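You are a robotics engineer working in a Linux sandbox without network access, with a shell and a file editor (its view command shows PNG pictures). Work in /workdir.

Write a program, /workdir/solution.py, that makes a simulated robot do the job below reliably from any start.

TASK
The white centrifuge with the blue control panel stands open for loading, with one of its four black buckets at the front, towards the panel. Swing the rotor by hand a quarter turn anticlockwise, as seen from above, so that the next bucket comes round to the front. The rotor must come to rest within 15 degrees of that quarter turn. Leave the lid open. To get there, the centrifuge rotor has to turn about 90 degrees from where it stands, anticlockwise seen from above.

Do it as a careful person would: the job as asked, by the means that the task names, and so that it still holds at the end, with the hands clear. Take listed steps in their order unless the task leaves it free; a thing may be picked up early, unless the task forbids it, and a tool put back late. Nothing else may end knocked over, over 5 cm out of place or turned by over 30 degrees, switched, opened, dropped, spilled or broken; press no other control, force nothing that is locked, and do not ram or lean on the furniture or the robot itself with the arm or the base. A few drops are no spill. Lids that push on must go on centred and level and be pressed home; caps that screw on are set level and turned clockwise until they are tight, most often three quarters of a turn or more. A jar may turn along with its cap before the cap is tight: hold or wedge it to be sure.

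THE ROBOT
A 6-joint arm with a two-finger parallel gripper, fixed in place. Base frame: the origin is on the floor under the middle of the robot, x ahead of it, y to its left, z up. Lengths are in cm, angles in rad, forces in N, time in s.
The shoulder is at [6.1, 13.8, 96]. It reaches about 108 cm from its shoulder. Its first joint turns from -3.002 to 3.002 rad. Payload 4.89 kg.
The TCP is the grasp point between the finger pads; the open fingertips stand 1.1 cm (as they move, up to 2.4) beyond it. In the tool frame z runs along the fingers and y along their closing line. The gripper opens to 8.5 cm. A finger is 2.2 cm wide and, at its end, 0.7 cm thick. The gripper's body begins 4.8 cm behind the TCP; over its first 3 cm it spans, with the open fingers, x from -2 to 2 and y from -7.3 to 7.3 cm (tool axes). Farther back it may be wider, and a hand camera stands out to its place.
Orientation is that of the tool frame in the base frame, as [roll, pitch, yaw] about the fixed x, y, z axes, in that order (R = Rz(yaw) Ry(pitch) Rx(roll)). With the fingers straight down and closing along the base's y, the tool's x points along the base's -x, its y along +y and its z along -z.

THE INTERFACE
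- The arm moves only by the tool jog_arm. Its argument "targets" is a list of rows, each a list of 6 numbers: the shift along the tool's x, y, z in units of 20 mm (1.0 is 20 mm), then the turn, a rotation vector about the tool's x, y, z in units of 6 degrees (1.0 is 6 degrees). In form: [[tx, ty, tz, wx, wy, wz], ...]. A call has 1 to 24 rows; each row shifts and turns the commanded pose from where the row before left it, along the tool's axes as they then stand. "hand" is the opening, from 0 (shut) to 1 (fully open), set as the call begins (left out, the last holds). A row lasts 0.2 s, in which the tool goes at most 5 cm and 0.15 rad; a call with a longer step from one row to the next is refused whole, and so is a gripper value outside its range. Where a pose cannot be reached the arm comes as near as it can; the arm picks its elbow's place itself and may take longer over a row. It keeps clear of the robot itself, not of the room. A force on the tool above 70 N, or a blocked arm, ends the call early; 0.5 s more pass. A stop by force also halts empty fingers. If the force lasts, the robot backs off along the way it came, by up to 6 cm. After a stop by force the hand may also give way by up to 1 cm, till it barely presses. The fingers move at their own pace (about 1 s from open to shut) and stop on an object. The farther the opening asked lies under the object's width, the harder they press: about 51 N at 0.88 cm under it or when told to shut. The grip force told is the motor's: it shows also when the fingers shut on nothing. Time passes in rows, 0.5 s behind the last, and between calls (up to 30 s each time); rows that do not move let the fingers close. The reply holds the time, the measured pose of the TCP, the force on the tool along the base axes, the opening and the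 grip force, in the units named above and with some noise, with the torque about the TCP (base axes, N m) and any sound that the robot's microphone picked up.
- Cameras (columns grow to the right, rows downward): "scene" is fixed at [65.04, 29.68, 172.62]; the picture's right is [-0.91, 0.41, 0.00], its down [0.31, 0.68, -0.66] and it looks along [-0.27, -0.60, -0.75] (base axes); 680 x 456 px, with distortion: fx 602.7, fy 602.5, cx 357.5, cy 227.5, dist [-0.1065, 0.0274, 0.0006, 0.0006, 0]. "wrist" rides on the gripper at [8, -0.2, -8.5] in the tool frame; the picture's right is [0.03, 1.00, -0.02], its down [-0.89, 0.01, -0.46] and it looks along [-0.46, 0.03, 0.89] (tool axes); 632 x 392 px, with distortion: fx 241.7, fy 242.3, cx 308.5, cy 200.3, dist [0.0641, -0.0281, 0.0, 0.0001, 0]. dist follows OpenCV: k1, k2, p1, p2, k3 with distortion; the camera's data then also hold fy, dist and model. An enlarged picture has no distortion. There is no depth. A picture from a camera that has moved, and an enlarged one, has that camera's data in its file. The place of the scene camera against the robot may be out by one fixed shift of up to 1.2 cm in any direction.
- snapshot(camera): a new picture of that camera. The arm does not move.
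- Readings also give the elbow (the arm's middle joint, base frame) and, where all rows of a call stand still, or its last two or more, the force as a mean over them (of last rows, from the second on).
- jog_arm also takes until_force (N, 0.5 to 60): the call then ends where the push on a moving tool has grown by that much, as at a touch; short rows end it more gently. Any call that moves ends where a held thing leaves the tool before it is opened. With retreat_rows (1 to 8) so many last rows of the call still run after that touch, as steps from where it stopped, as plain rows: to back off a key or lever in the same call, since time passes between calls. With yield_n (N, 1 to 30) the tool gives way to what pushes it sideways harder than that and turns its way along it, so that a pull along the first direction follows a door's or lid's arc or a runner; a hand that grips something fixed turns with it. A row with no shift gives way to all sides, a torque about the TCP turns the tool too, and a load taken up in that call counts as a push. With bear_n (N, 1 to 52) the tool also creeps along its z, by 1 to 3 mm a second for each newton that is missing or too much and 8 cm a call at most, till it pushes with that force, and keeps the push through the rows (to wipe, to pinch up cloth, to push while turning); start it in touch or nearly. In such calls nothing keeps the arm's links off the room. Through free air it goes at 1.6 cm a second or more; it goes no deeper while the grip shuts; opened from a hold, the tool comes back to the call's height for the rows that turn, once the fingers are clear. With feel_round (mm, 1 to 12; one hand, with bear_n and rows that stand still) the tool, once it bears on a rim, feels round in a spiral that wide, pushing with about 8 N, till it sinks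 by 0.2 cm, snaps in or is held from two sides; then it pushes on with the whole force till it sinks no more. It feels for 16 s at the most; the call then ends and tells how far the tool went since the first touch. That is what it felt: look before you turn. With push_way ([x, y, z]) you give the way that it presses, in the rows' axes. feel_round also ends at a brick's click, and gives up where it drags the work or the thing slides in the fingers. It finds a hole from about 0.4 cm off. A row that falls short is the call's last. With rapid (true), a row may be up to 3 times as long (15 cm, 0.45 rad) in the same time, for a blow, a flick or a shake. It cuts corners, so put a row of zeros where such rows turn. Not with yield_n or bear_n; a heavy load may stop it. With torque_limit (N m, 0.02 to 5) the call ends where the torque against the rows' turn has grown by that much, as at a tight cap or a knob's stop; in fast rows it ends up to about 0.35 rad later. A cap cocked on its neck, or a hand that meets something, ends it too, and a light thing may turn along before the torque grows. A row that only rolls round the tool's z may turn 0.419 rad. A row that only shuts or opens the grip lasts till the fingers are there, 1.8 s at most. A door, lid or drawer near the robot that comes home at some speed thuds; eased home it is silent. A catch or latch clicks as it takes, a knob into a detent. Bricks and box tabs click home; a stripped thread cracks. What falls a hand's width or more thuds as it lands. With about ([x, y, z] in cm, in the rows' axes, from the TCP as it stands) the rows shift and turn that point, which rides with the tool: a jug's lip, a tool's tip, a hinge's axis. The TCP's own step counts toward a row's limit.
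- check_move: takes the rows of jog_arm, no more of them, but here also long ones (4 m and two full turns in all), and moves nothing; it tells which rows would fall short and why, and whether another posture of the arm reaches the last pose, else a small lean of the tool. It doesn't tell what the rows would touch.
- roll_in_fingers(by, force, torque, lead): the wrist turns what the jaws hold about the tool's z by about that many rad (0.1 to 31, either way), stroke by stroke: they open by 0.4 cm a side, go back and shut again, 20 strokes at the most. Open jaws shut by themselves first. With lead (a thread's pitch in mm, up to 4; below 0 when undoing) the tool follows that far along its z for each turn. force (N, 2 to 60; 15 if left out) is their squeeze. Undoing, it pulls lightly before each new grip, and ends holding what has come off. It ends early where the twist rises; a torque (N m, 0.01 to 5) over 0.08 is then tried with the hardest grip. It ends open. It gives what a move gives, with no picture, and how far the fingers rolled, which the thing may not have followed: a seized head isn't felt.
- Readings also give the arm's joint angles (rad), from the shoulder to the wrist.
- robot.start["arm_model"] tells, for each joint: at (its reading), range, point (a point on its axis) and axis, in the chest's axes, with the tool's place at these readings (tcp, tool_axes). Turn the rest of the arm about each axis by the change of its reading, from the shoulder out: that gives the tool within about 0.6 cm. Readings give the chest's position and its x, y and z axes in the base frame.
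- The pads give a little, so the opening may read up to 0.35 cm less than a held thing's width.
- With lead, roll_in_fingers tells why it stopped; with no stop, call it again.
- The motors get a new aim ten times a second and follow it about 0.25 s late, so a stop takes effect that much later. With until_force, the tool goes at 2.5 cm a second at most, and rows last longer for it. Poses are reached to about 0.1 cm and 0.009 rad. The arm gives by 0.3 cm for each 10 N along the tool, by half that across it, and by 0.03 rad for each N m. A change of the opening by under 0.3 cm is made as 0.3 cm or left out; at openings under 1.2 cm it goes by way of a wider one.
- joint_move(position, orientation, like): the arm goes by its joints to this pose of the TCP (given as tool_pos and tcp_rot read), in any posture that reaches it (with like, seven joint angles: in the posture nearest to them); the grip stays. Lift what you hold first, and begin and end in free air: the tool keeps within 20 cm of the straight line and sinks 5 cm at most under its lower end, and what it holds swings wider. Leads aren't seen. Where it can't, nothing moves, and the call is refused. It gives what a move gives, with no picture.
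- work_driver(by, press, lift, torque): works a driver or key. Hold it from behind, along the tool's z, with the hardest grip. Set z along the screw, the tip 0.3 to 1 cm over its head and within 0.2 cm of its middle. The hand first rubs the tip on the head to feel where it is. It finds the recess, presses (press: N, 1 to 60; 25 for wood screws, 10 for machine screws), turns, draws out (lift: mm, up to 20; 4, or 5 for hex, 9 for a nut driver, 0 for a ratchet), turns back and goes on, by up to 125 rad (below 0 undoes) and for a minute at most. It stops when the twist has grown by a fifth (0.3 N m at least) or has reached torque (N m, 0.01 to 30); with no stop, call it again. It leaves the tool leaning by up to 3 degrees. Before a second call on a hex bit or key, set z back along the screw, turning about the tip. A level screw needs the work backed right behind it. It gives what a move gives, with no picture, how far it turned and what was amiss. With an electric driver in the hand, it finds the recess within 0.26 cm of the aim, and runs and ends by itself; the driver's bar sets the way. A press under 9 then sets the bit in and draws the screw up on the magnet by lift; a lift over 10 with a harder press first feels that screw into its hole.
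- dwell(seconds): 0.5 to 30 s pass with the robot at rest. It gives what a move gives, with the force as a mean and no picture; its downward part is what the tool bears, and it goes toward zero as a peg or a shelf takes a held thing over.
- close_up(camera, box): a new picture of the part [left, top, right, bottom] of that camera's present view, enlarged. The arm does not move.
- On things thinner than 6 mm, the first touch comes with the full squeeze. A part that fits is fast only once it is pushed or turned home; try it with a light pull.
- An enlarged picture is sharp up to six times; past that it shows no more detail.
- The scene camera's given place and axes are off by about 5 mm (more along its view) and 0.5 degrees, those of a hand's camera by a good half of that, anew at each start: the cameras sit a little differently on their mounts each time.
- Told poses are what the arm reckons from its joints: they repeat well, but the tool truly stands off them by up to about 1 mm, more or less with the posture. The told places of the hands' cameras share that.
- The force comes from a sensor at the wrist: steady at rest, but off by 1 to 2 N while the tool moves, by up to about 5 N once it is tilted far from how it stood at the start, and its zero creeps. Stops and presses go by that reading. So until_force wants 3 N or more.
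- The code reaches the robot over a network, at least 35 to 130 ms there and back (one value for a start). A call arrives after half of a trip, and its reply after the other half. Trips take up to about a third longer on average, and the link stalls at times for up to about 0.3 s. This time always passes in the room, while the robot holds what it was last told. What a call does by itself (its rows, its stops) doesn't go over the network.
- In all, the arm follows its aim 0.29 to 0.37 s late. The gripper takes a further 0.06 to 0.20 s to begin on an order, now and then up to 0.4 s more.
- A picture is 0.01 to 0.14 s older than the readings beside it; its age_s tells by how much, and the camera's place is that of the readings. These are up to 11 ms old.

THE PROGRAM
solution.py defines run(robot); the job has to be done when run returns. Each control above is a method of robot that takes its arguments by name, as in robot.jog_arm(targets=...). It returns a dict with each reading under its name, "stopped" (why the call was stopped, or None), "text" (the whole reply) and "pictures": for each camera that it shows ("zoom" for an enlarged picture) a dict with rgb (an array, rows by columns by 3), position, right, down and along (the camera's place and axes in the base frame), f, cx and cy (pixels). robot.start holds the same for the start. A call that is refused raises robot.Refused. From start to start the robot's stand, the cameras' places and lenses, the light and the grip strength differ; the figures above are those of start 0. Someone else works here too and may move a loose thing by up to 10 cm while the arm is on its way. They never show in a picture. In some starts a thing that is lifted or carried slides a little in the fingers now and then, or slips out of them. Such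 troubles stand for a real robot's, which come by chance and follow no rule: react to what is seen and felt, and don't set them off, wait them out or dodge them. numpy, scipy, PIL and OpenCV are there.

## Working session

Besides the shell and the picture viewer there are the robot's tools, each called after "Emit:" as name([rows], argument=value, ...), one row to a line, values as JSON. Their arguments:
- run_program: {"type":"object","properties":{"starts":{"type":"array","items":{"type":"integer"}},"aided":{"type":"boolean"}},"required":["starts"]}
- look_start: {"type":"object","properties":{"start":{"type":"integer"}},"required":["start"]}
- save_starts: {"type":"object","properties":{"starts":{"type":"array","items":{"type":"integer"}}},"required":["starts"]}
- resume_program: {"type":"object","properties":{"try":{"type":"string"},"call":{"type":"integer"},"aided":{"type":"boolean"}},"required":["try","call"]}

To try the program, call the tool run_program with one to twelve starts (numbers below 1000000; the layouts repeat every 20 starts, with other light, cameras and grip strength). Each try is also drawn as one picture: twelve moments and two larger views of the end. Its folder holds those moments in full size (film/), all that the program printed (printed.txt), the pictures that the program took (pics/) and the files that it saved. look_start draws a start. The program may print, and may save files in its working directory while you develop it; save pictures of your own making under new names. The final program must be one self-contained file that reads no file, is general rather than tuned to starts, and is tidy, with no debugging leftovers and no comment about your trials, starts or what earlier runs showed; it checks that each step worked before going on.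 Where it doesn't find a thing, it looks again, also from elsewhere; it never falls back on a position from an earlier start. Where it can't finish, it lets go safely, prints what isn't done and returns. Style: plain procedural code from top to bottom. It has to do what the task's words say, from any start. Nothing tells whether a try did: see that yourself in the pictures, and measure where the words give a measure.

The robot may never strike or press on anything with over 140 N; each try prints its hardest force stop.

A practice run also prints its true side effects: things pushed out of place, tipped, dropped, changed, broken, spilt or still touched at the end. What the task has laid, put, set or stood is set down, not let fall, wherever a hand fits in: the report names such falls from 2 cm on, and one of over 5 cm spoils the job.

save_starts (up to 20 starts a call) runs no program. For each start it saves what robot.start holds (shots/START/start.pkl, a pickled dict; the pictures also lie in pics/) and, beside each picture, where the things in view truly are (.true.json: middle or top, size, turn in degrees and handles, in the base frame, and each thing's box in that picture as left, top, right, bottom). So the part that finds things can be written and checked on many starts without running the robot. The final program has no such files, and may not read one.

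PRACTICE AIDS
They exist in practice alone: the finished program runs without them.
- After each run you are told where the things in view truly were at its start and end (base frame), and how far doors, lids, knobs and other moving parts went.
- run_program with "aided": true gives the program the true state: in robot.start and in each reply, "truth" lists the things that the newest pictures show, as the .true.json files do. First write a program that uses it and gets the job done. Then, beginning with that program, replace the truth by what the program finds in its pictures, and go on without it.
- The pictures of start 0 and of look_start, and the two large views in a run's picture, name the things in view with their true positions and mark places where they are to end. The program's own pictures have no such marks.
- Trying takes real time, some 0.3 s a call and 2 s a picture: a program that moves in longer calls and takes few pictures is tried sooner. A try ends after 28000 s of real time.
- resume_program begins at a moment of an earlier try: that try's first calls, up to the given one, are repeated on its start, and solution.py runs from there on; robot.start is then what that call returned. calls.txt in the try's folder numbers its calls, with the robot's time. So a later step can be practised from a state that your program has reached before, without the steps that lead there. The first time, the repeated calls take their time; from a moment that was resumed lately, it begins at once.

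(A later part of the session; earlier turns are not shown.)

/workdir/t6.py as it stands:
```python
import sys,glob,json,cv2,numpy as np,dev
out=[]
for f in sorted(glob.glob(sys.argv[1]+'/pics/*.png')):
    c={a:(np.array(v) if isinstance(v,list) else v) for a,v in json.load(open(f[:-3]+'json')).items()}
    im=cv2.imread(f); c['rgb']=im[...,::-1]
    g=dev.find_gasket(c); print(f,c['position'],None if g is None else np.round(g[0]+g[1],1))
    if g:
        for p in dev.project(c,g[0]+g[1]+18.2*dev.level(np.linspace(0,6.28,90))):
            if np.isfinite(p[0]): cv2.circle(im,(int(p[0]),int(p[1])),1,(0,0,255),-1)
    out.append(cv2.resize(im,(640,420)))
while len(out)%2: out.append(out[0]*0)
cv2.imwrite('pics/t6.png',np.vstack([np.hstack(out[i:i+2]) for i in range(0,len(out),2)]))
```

View /workdir/runs/025_start217/film.png

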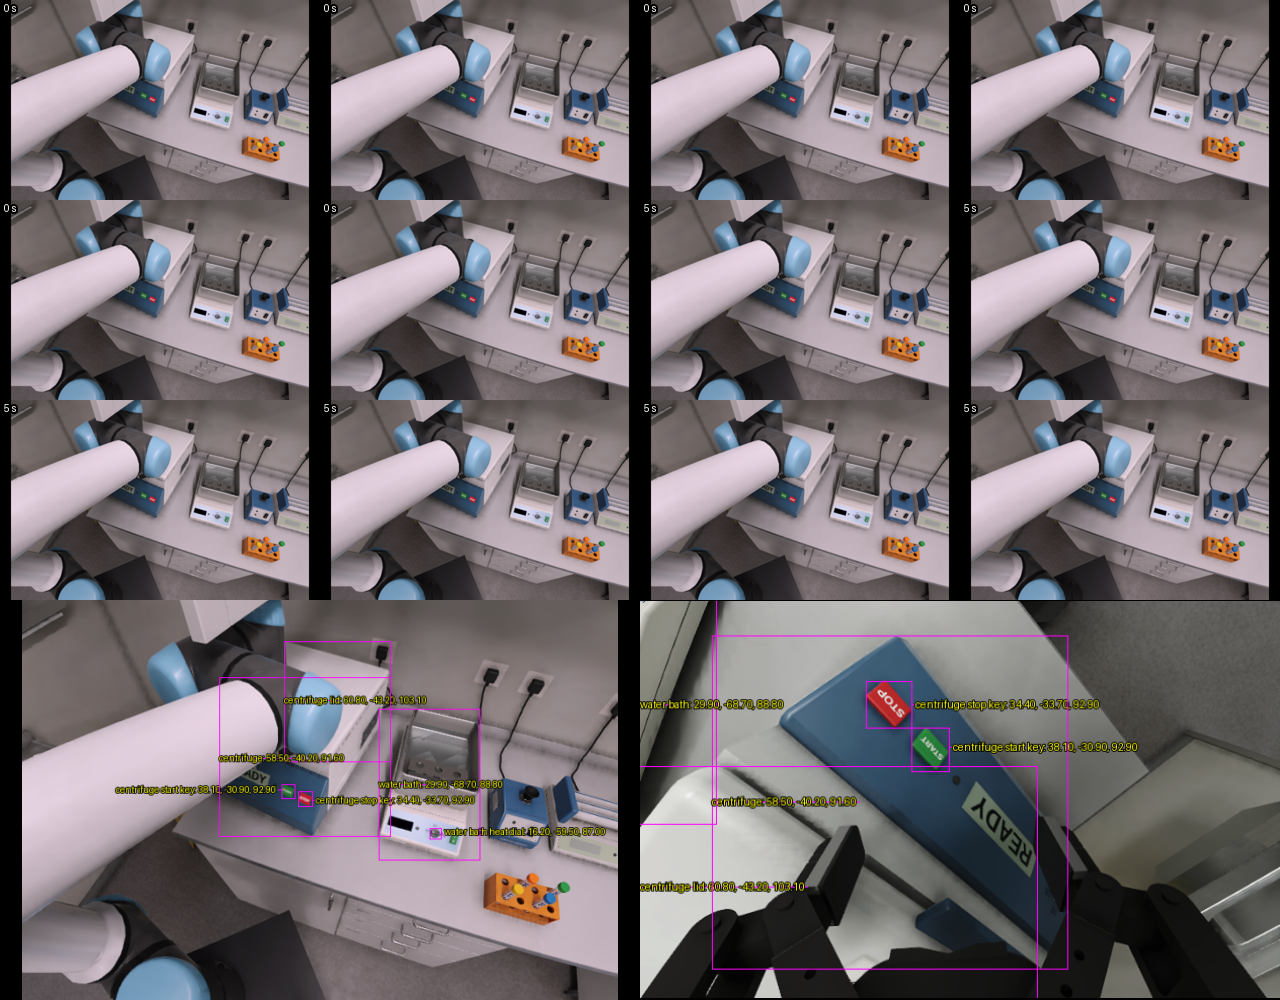

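View /workdir/runs/025_start219/film.png

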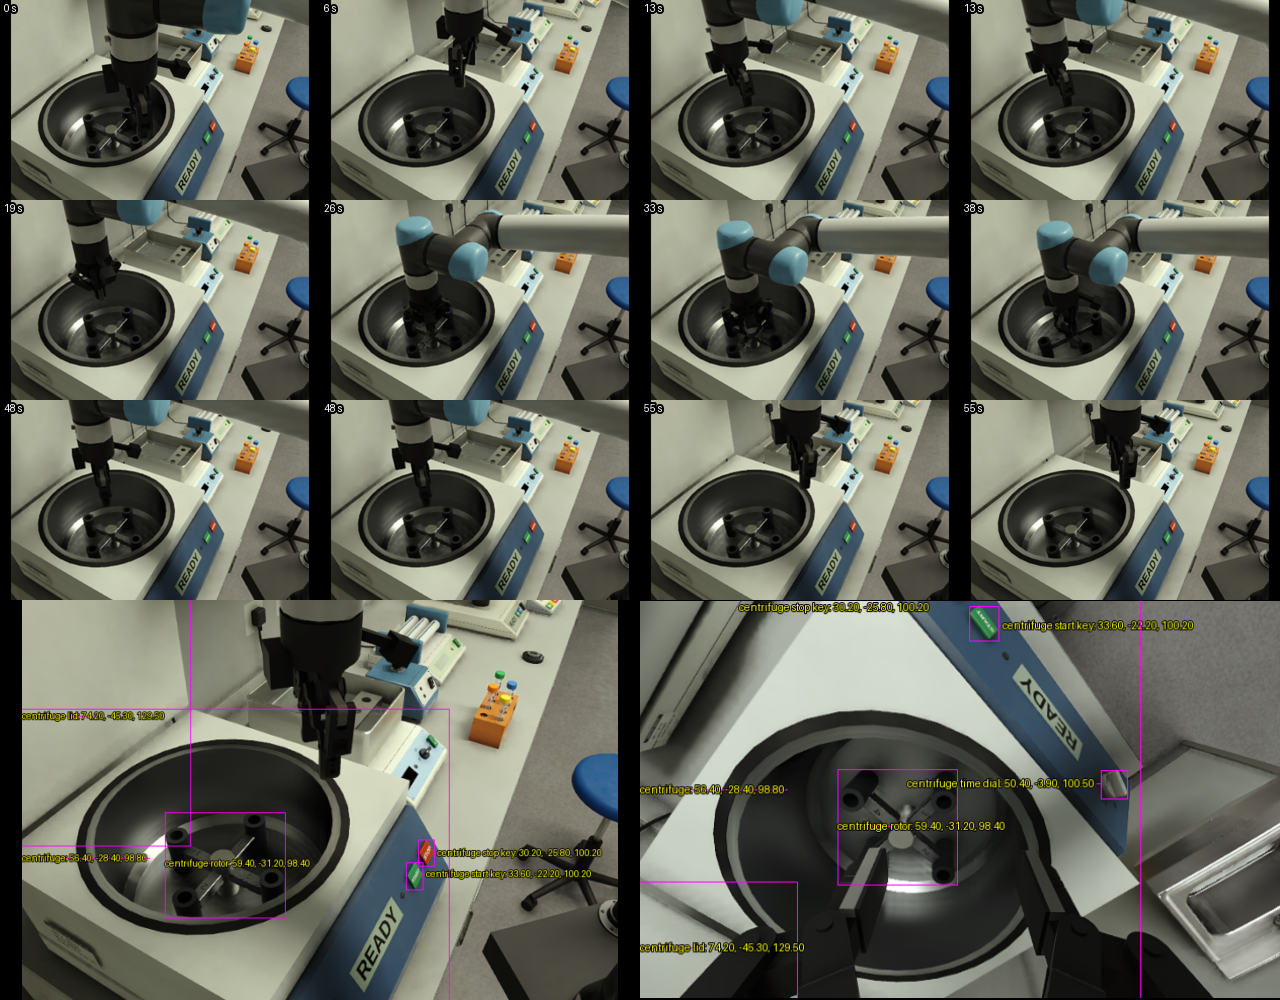

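```bash
cd /workdir && cat runs/025_start217/calls.txt; cat runs/025_start217/pics/000_wrist.json; echo; python3 t6.py runs/025_start217; ls runs/025_start217 runs/025_start217/film
```

```text
1 3.1 s jog_arm
2 5.0 s jog_arm
{"position": [31.34, -29.14, 111.91], "right": [0.0148, 0.9984, 0.054], "down": [0.8752, -0.039, 0.4822], "along": [0.4835, 0.0401, -0.8743], "f": 250.9, "cx": 319.8, "cy": 188.8, "fy": 251.1, "dist": [-0.0052, -0.0066, 0.0007, -0.0, 0], "model": "radial", "age_s": 0.026}
gasket 0.42
runs/025_start217/pics/000_scene.png [ -1.17 -20.37 148.36] None
gasket 0.42
runs/025_start217/pics/000_wrist.png [ 31.34 -29.14 111.91] None
runs/025_start217:
calls.txt
film
film.png
pics
printed.txt
solution.py

runs/025_start217/film:
00_0s.png
01_0s.png
02_0s.png
03_0s.png
04_0s.png
05_0s.png
06_5s.png
07_5s.png
08_5s.png
09_5s.png
10_5s.png
11_5s.png
```

```bash
cd /workdir && cp solution.py final_checked.py && printf 'def run(robot):\n    print(robot.start["stopped"]); print(robot.start["text"][:900])\n' > solution.py
```

```text
(no output)
```

Emit:
resume_program(try="025_start217", call=1)

```text
start 217: the program ran to its end; ended at 3 s after 0 calls; force stops 0; side effects: andro wall1 door1 is still touched; picture: runs/026_start217/film.png
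truly, at the start (base frame, cm): centrifuge start key middle [38.1, -30.9, 92.9], slid to -0.0 (shut 0.0, open 0.2); centrifuge stop key middle [34.4, -33.7, 92.9], slid to -0.0 (shut 0.0, open 0.2); centrifuge lid middle [60.8, -43.2, 103.1], turned to -0.0 degrees (shut 0.0, open 88.0); centrifuge middle [58.5, -40.2, 91.6], turned -143.0 degrees; water bath heat dial middle [16.2, -59.5, 87.0], turned to 0.0 degrees (shut 0.0, open 170.0); water bath middle [29.9, -68.7, 88.8], turned -134.0 degrees
truly, at the end (base frame, cm): centrifuge start key middle [38.1, -30.9, 92.9], slid to -0.0 (shut 0.0, open 0.2); centrifuge stop key middle [34.4, -33.7, 92.9], slid to -0.0 (shut 0.0, open 0.2); centrifuge lid middle [60.8, -43.2, 103.1], turned to -0.0 degrees (shut 0.0, open 88.0); centrifuge middle [58.5, -40.2, 91.6], turned -143.0 degrees; water bath heat dial middle [16.2, -59.5, 87.0], turned to 0.0 degrees (shut 0.0, open 170.0)
truly, parts that move: centrifuge start key slides from 0 (shut) to 2 (open) mm: -0 at the start, -0 to -0 on the way, -0 at the end; centrifuge stop key slides from 0 (shut) to 2 (open) mm: -0 at the start, -0 to -0 on the way, -0 at the end; centrifuge lid turns from 0 (shut) to 88 (open) degrees: -0 at the start, -0 to -0 on the way, -0 at the end; water bath heat dial turns from 0 (shut) to 170 (open) degrees: 0 at the start, 0 to 0 on the way, 0 at the end
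stopped in row 3: the arm was blocked (forearm on something outside); the commanded pose is now the measured one
time: 3.1
tool_pos: [38.96, -29.45, 107.59]
tcp_rot: [3.131, -0.005, 3.141]
contact_force: [-0.3, -0.4, -0.4]
moment: [0.04, -0.04, 0.0]
grip_width: 8.5
finger_force: 0.0
joint angles: [-1.037, -0.15, 0.0, 1.878, 1.717, 1.571, -1.037]
elbow: [3.4, 5.79, 138.01]
joints allow a turn about the tool's z of: [4.014, -1.92]
the forearm leant on something, up to 72 N
chest position: [0.01, 0.01, 96.02]
chest axes: [[1.0, 0.0, 0.0], [0.0, 1.0, 0.0], [0.0, 0.0, 1.0]]
head pan, tilt: [-0.426, 0.951]
hardest press of base, trunk or arm so far: 69 N
stops so far: 1
stopped in row 3: the arm was blocked (forearm on something outside); the commanded pose is now the measured one
```

```bash
cd /workdir && cp final_checked.py solution.py && cmp solution.py runs/025_start219/solution.py && echo restored
```

```text
restored
```

```bash
cd /workdir && cat > solution.py <<'E'
def run(robot):
    for i in range(16):
        r = robot.jog_arm(targets=[[0, 0, -0.25, 0, 0, 0]], until_force=15)
        extra = [l for l in r["text"].split("\n") if any(k in l for k in ("leant", "touch", "hardest", "brush"))]
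        print(r["tool_pos"][2], r["stopped"], extra)
        if r["stopped"] or "leant" in r["text"]:
            print(sorted(r))
            break
    r = robot.jog_arm(targets=[[0, 0, 0.5, 0, 0, 0]] * 3)
E
```

```text
(no output)
```

Emit:
resume_program(try="025_start217", call=2)

```text
start 217: the program ran to its end; ended at 13 s after 8 calls; force stops 0; side effects: none; picture: runs/027_start217/film.png
truly, at the start (base frame, cm): centrifuge start key middle [38.1, -30.9, 92.9], slid to -0.0 (shut 0.0, open 0.2); centrifuge stop key middle [34.4, -33.7, 92.9], slid to -0.0 (shut 0.0, open 0.2); centrifuge lid middle [60.8, -43.2, 103.1], turned to -0.0 degrees (shut 0.0, open 88.0); centrifuge middle [58.5, -40.2, 91.6], turned -143.0 degrees; water bath heat dial middle [16.2, -59.5, 87.0], turned to 0.0 degrees (shut 0.0, open 170.0); water bath middle [29.9, -68.7, 88.8], turned -134.0 degrees
truly, at the end (base frame, cm): centrifuge start key middle [38.1, -30.9, 92.9], slid to -0.0 (shut 0.0, open 0.2); centrifuge stop key middle [34.4, -33.7, 92.9], slid to -0.0 (shut 0.0, open 0.2); centrifuge time dial middle [56.8, -16.3, 93.2], turned to 0.0 degrees (shut 0.0, open 120.0); centrifuge lid middle [60.8, -43.2, 103.1], turned to -0.0 degrees (shut 0.0, open 88.0); centrifuge middle [58.5, -40.2, 91.6], turned -143.0 degrees; water bath heat dial middle [16.2, -59.5, 87.0], turned to 0.0 degrees (shut 0.0, open 170.0)
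truly, parts that move: centrifuge start key slides from 0 (shut) to 2 (open) mm: -0 at the start, -0 to -0 on the way, -0 at the end; centrifuge stop key slides from 0 (shut) to 2 (open) mm: -0 at the start, -0 to -0 on the way, -0 at the end; centrifuge lid turns from 0 (shut) to 88 (open) degrees: -0 at the start, -0 to -0 on the way, -0 at the end; water bath heat dial turns from 0 (shut) to 170 (open) degrees: 0 at the start, 0 to 0 on the way, 0 at the end; centrifuge time dial turns from 0 (shut) to 120 (open) degrees: 0 at the start, 0 to 0 on the way, 0 at the end
105.06 None ['hardest press of base, trunk or arm so far: 69 N']
105.58 None ['hardest press of base, trunk or arm so far: 69 N']
106.1 None ['hardest press of base, trunk or arm so far: 69 N']
106.59 None ['hardest press of base, trunk or arm so far: 69 N']
107.08 None ['hardest press of base, trunk or arm so far: 69 N']
107.56 None ['hardest press of base, trunk or arm so far: 69 N']
107.49 stopped in row 1: the arm was blocked (forearm on something outside); the commanded pose is now the measured one ['the forearm leant on something, up to 81 N', 'hardest press of base, trunk or arm so far: 80 N']
['chest axes', 'chest position', 'contact_force', 'elbow', 'finger_force', 'grip_width', 'hardest press of base, trunk or arm so far', 'head pan, tilt', 'joint angles', "joints allow a turn about the tool's z of", 'moment', 'pictures', 'stopped', 'stopped in row 1', 'stops so far', 'tcp_rot', 'text', 'the forearm leant on something, up to 81 N', 'time', 'tool_pos']
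```

```bash
cd /workdir && cp final_checked.py solution.py
```

```text
(no output)
```

```bash
cd /workdir && python3 - <<'E'
import json,cv2,numpy as np,geo
def cam(p): return {a:(np.array(v) if isinstance(v,list) else v) for a,v in json.load(open(p+'.json')).items()}, cv2.imread(p+'.png')
c,im=cam('runs/025_start217/pics/000_scene'); k=im.shape[1]/596
for uv in [(197-22,642-600),(188-22,630-600),(275-22,603-600)]:
    d=geo.ray(c,np.array(uv)*k)[0]
    print(217,[np.round(c['position']+d*(z-c['position'][2])/d[2]) for z in (134,137,140)])
c,im=cam('shots/37/pics/000_scene'); 
for uv in [(975-640,203),(1130-640,108)]:
    d=geo.ray(c,np.array(uv)*[im.shape[1]/640,im.shape[0]/430])[0]
    print(37,[np.round(c['position']+d*(z-c['position'][2])/d[2]) for z in (134,137,140)])
E
cmp solution.py runs/025_start219/solution.py && echo same-as-tested
```

```text
217 [array([ 31., -21., 134.]), array([ 24., -21., 137.]), array([ 17., -21., 140.])]
217 [array([ 34., -21., 134.]), array([ 27., -21., 137.]), array([ 19., -21., 140.])]
217 [array([ 37., -32., 134.]), array([ 29., -29., 137.]), array([ 21., -27., 140.])]
37 [array([ 30., -23., 134.]), array([ 25., -22., 137.]), array([ 20., -21., 140.])]
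37 [array([ 59., -56., 134.]), array([ 49., -50., 137.]), array([ 40., -43., 140.])]
same-as-tested
```

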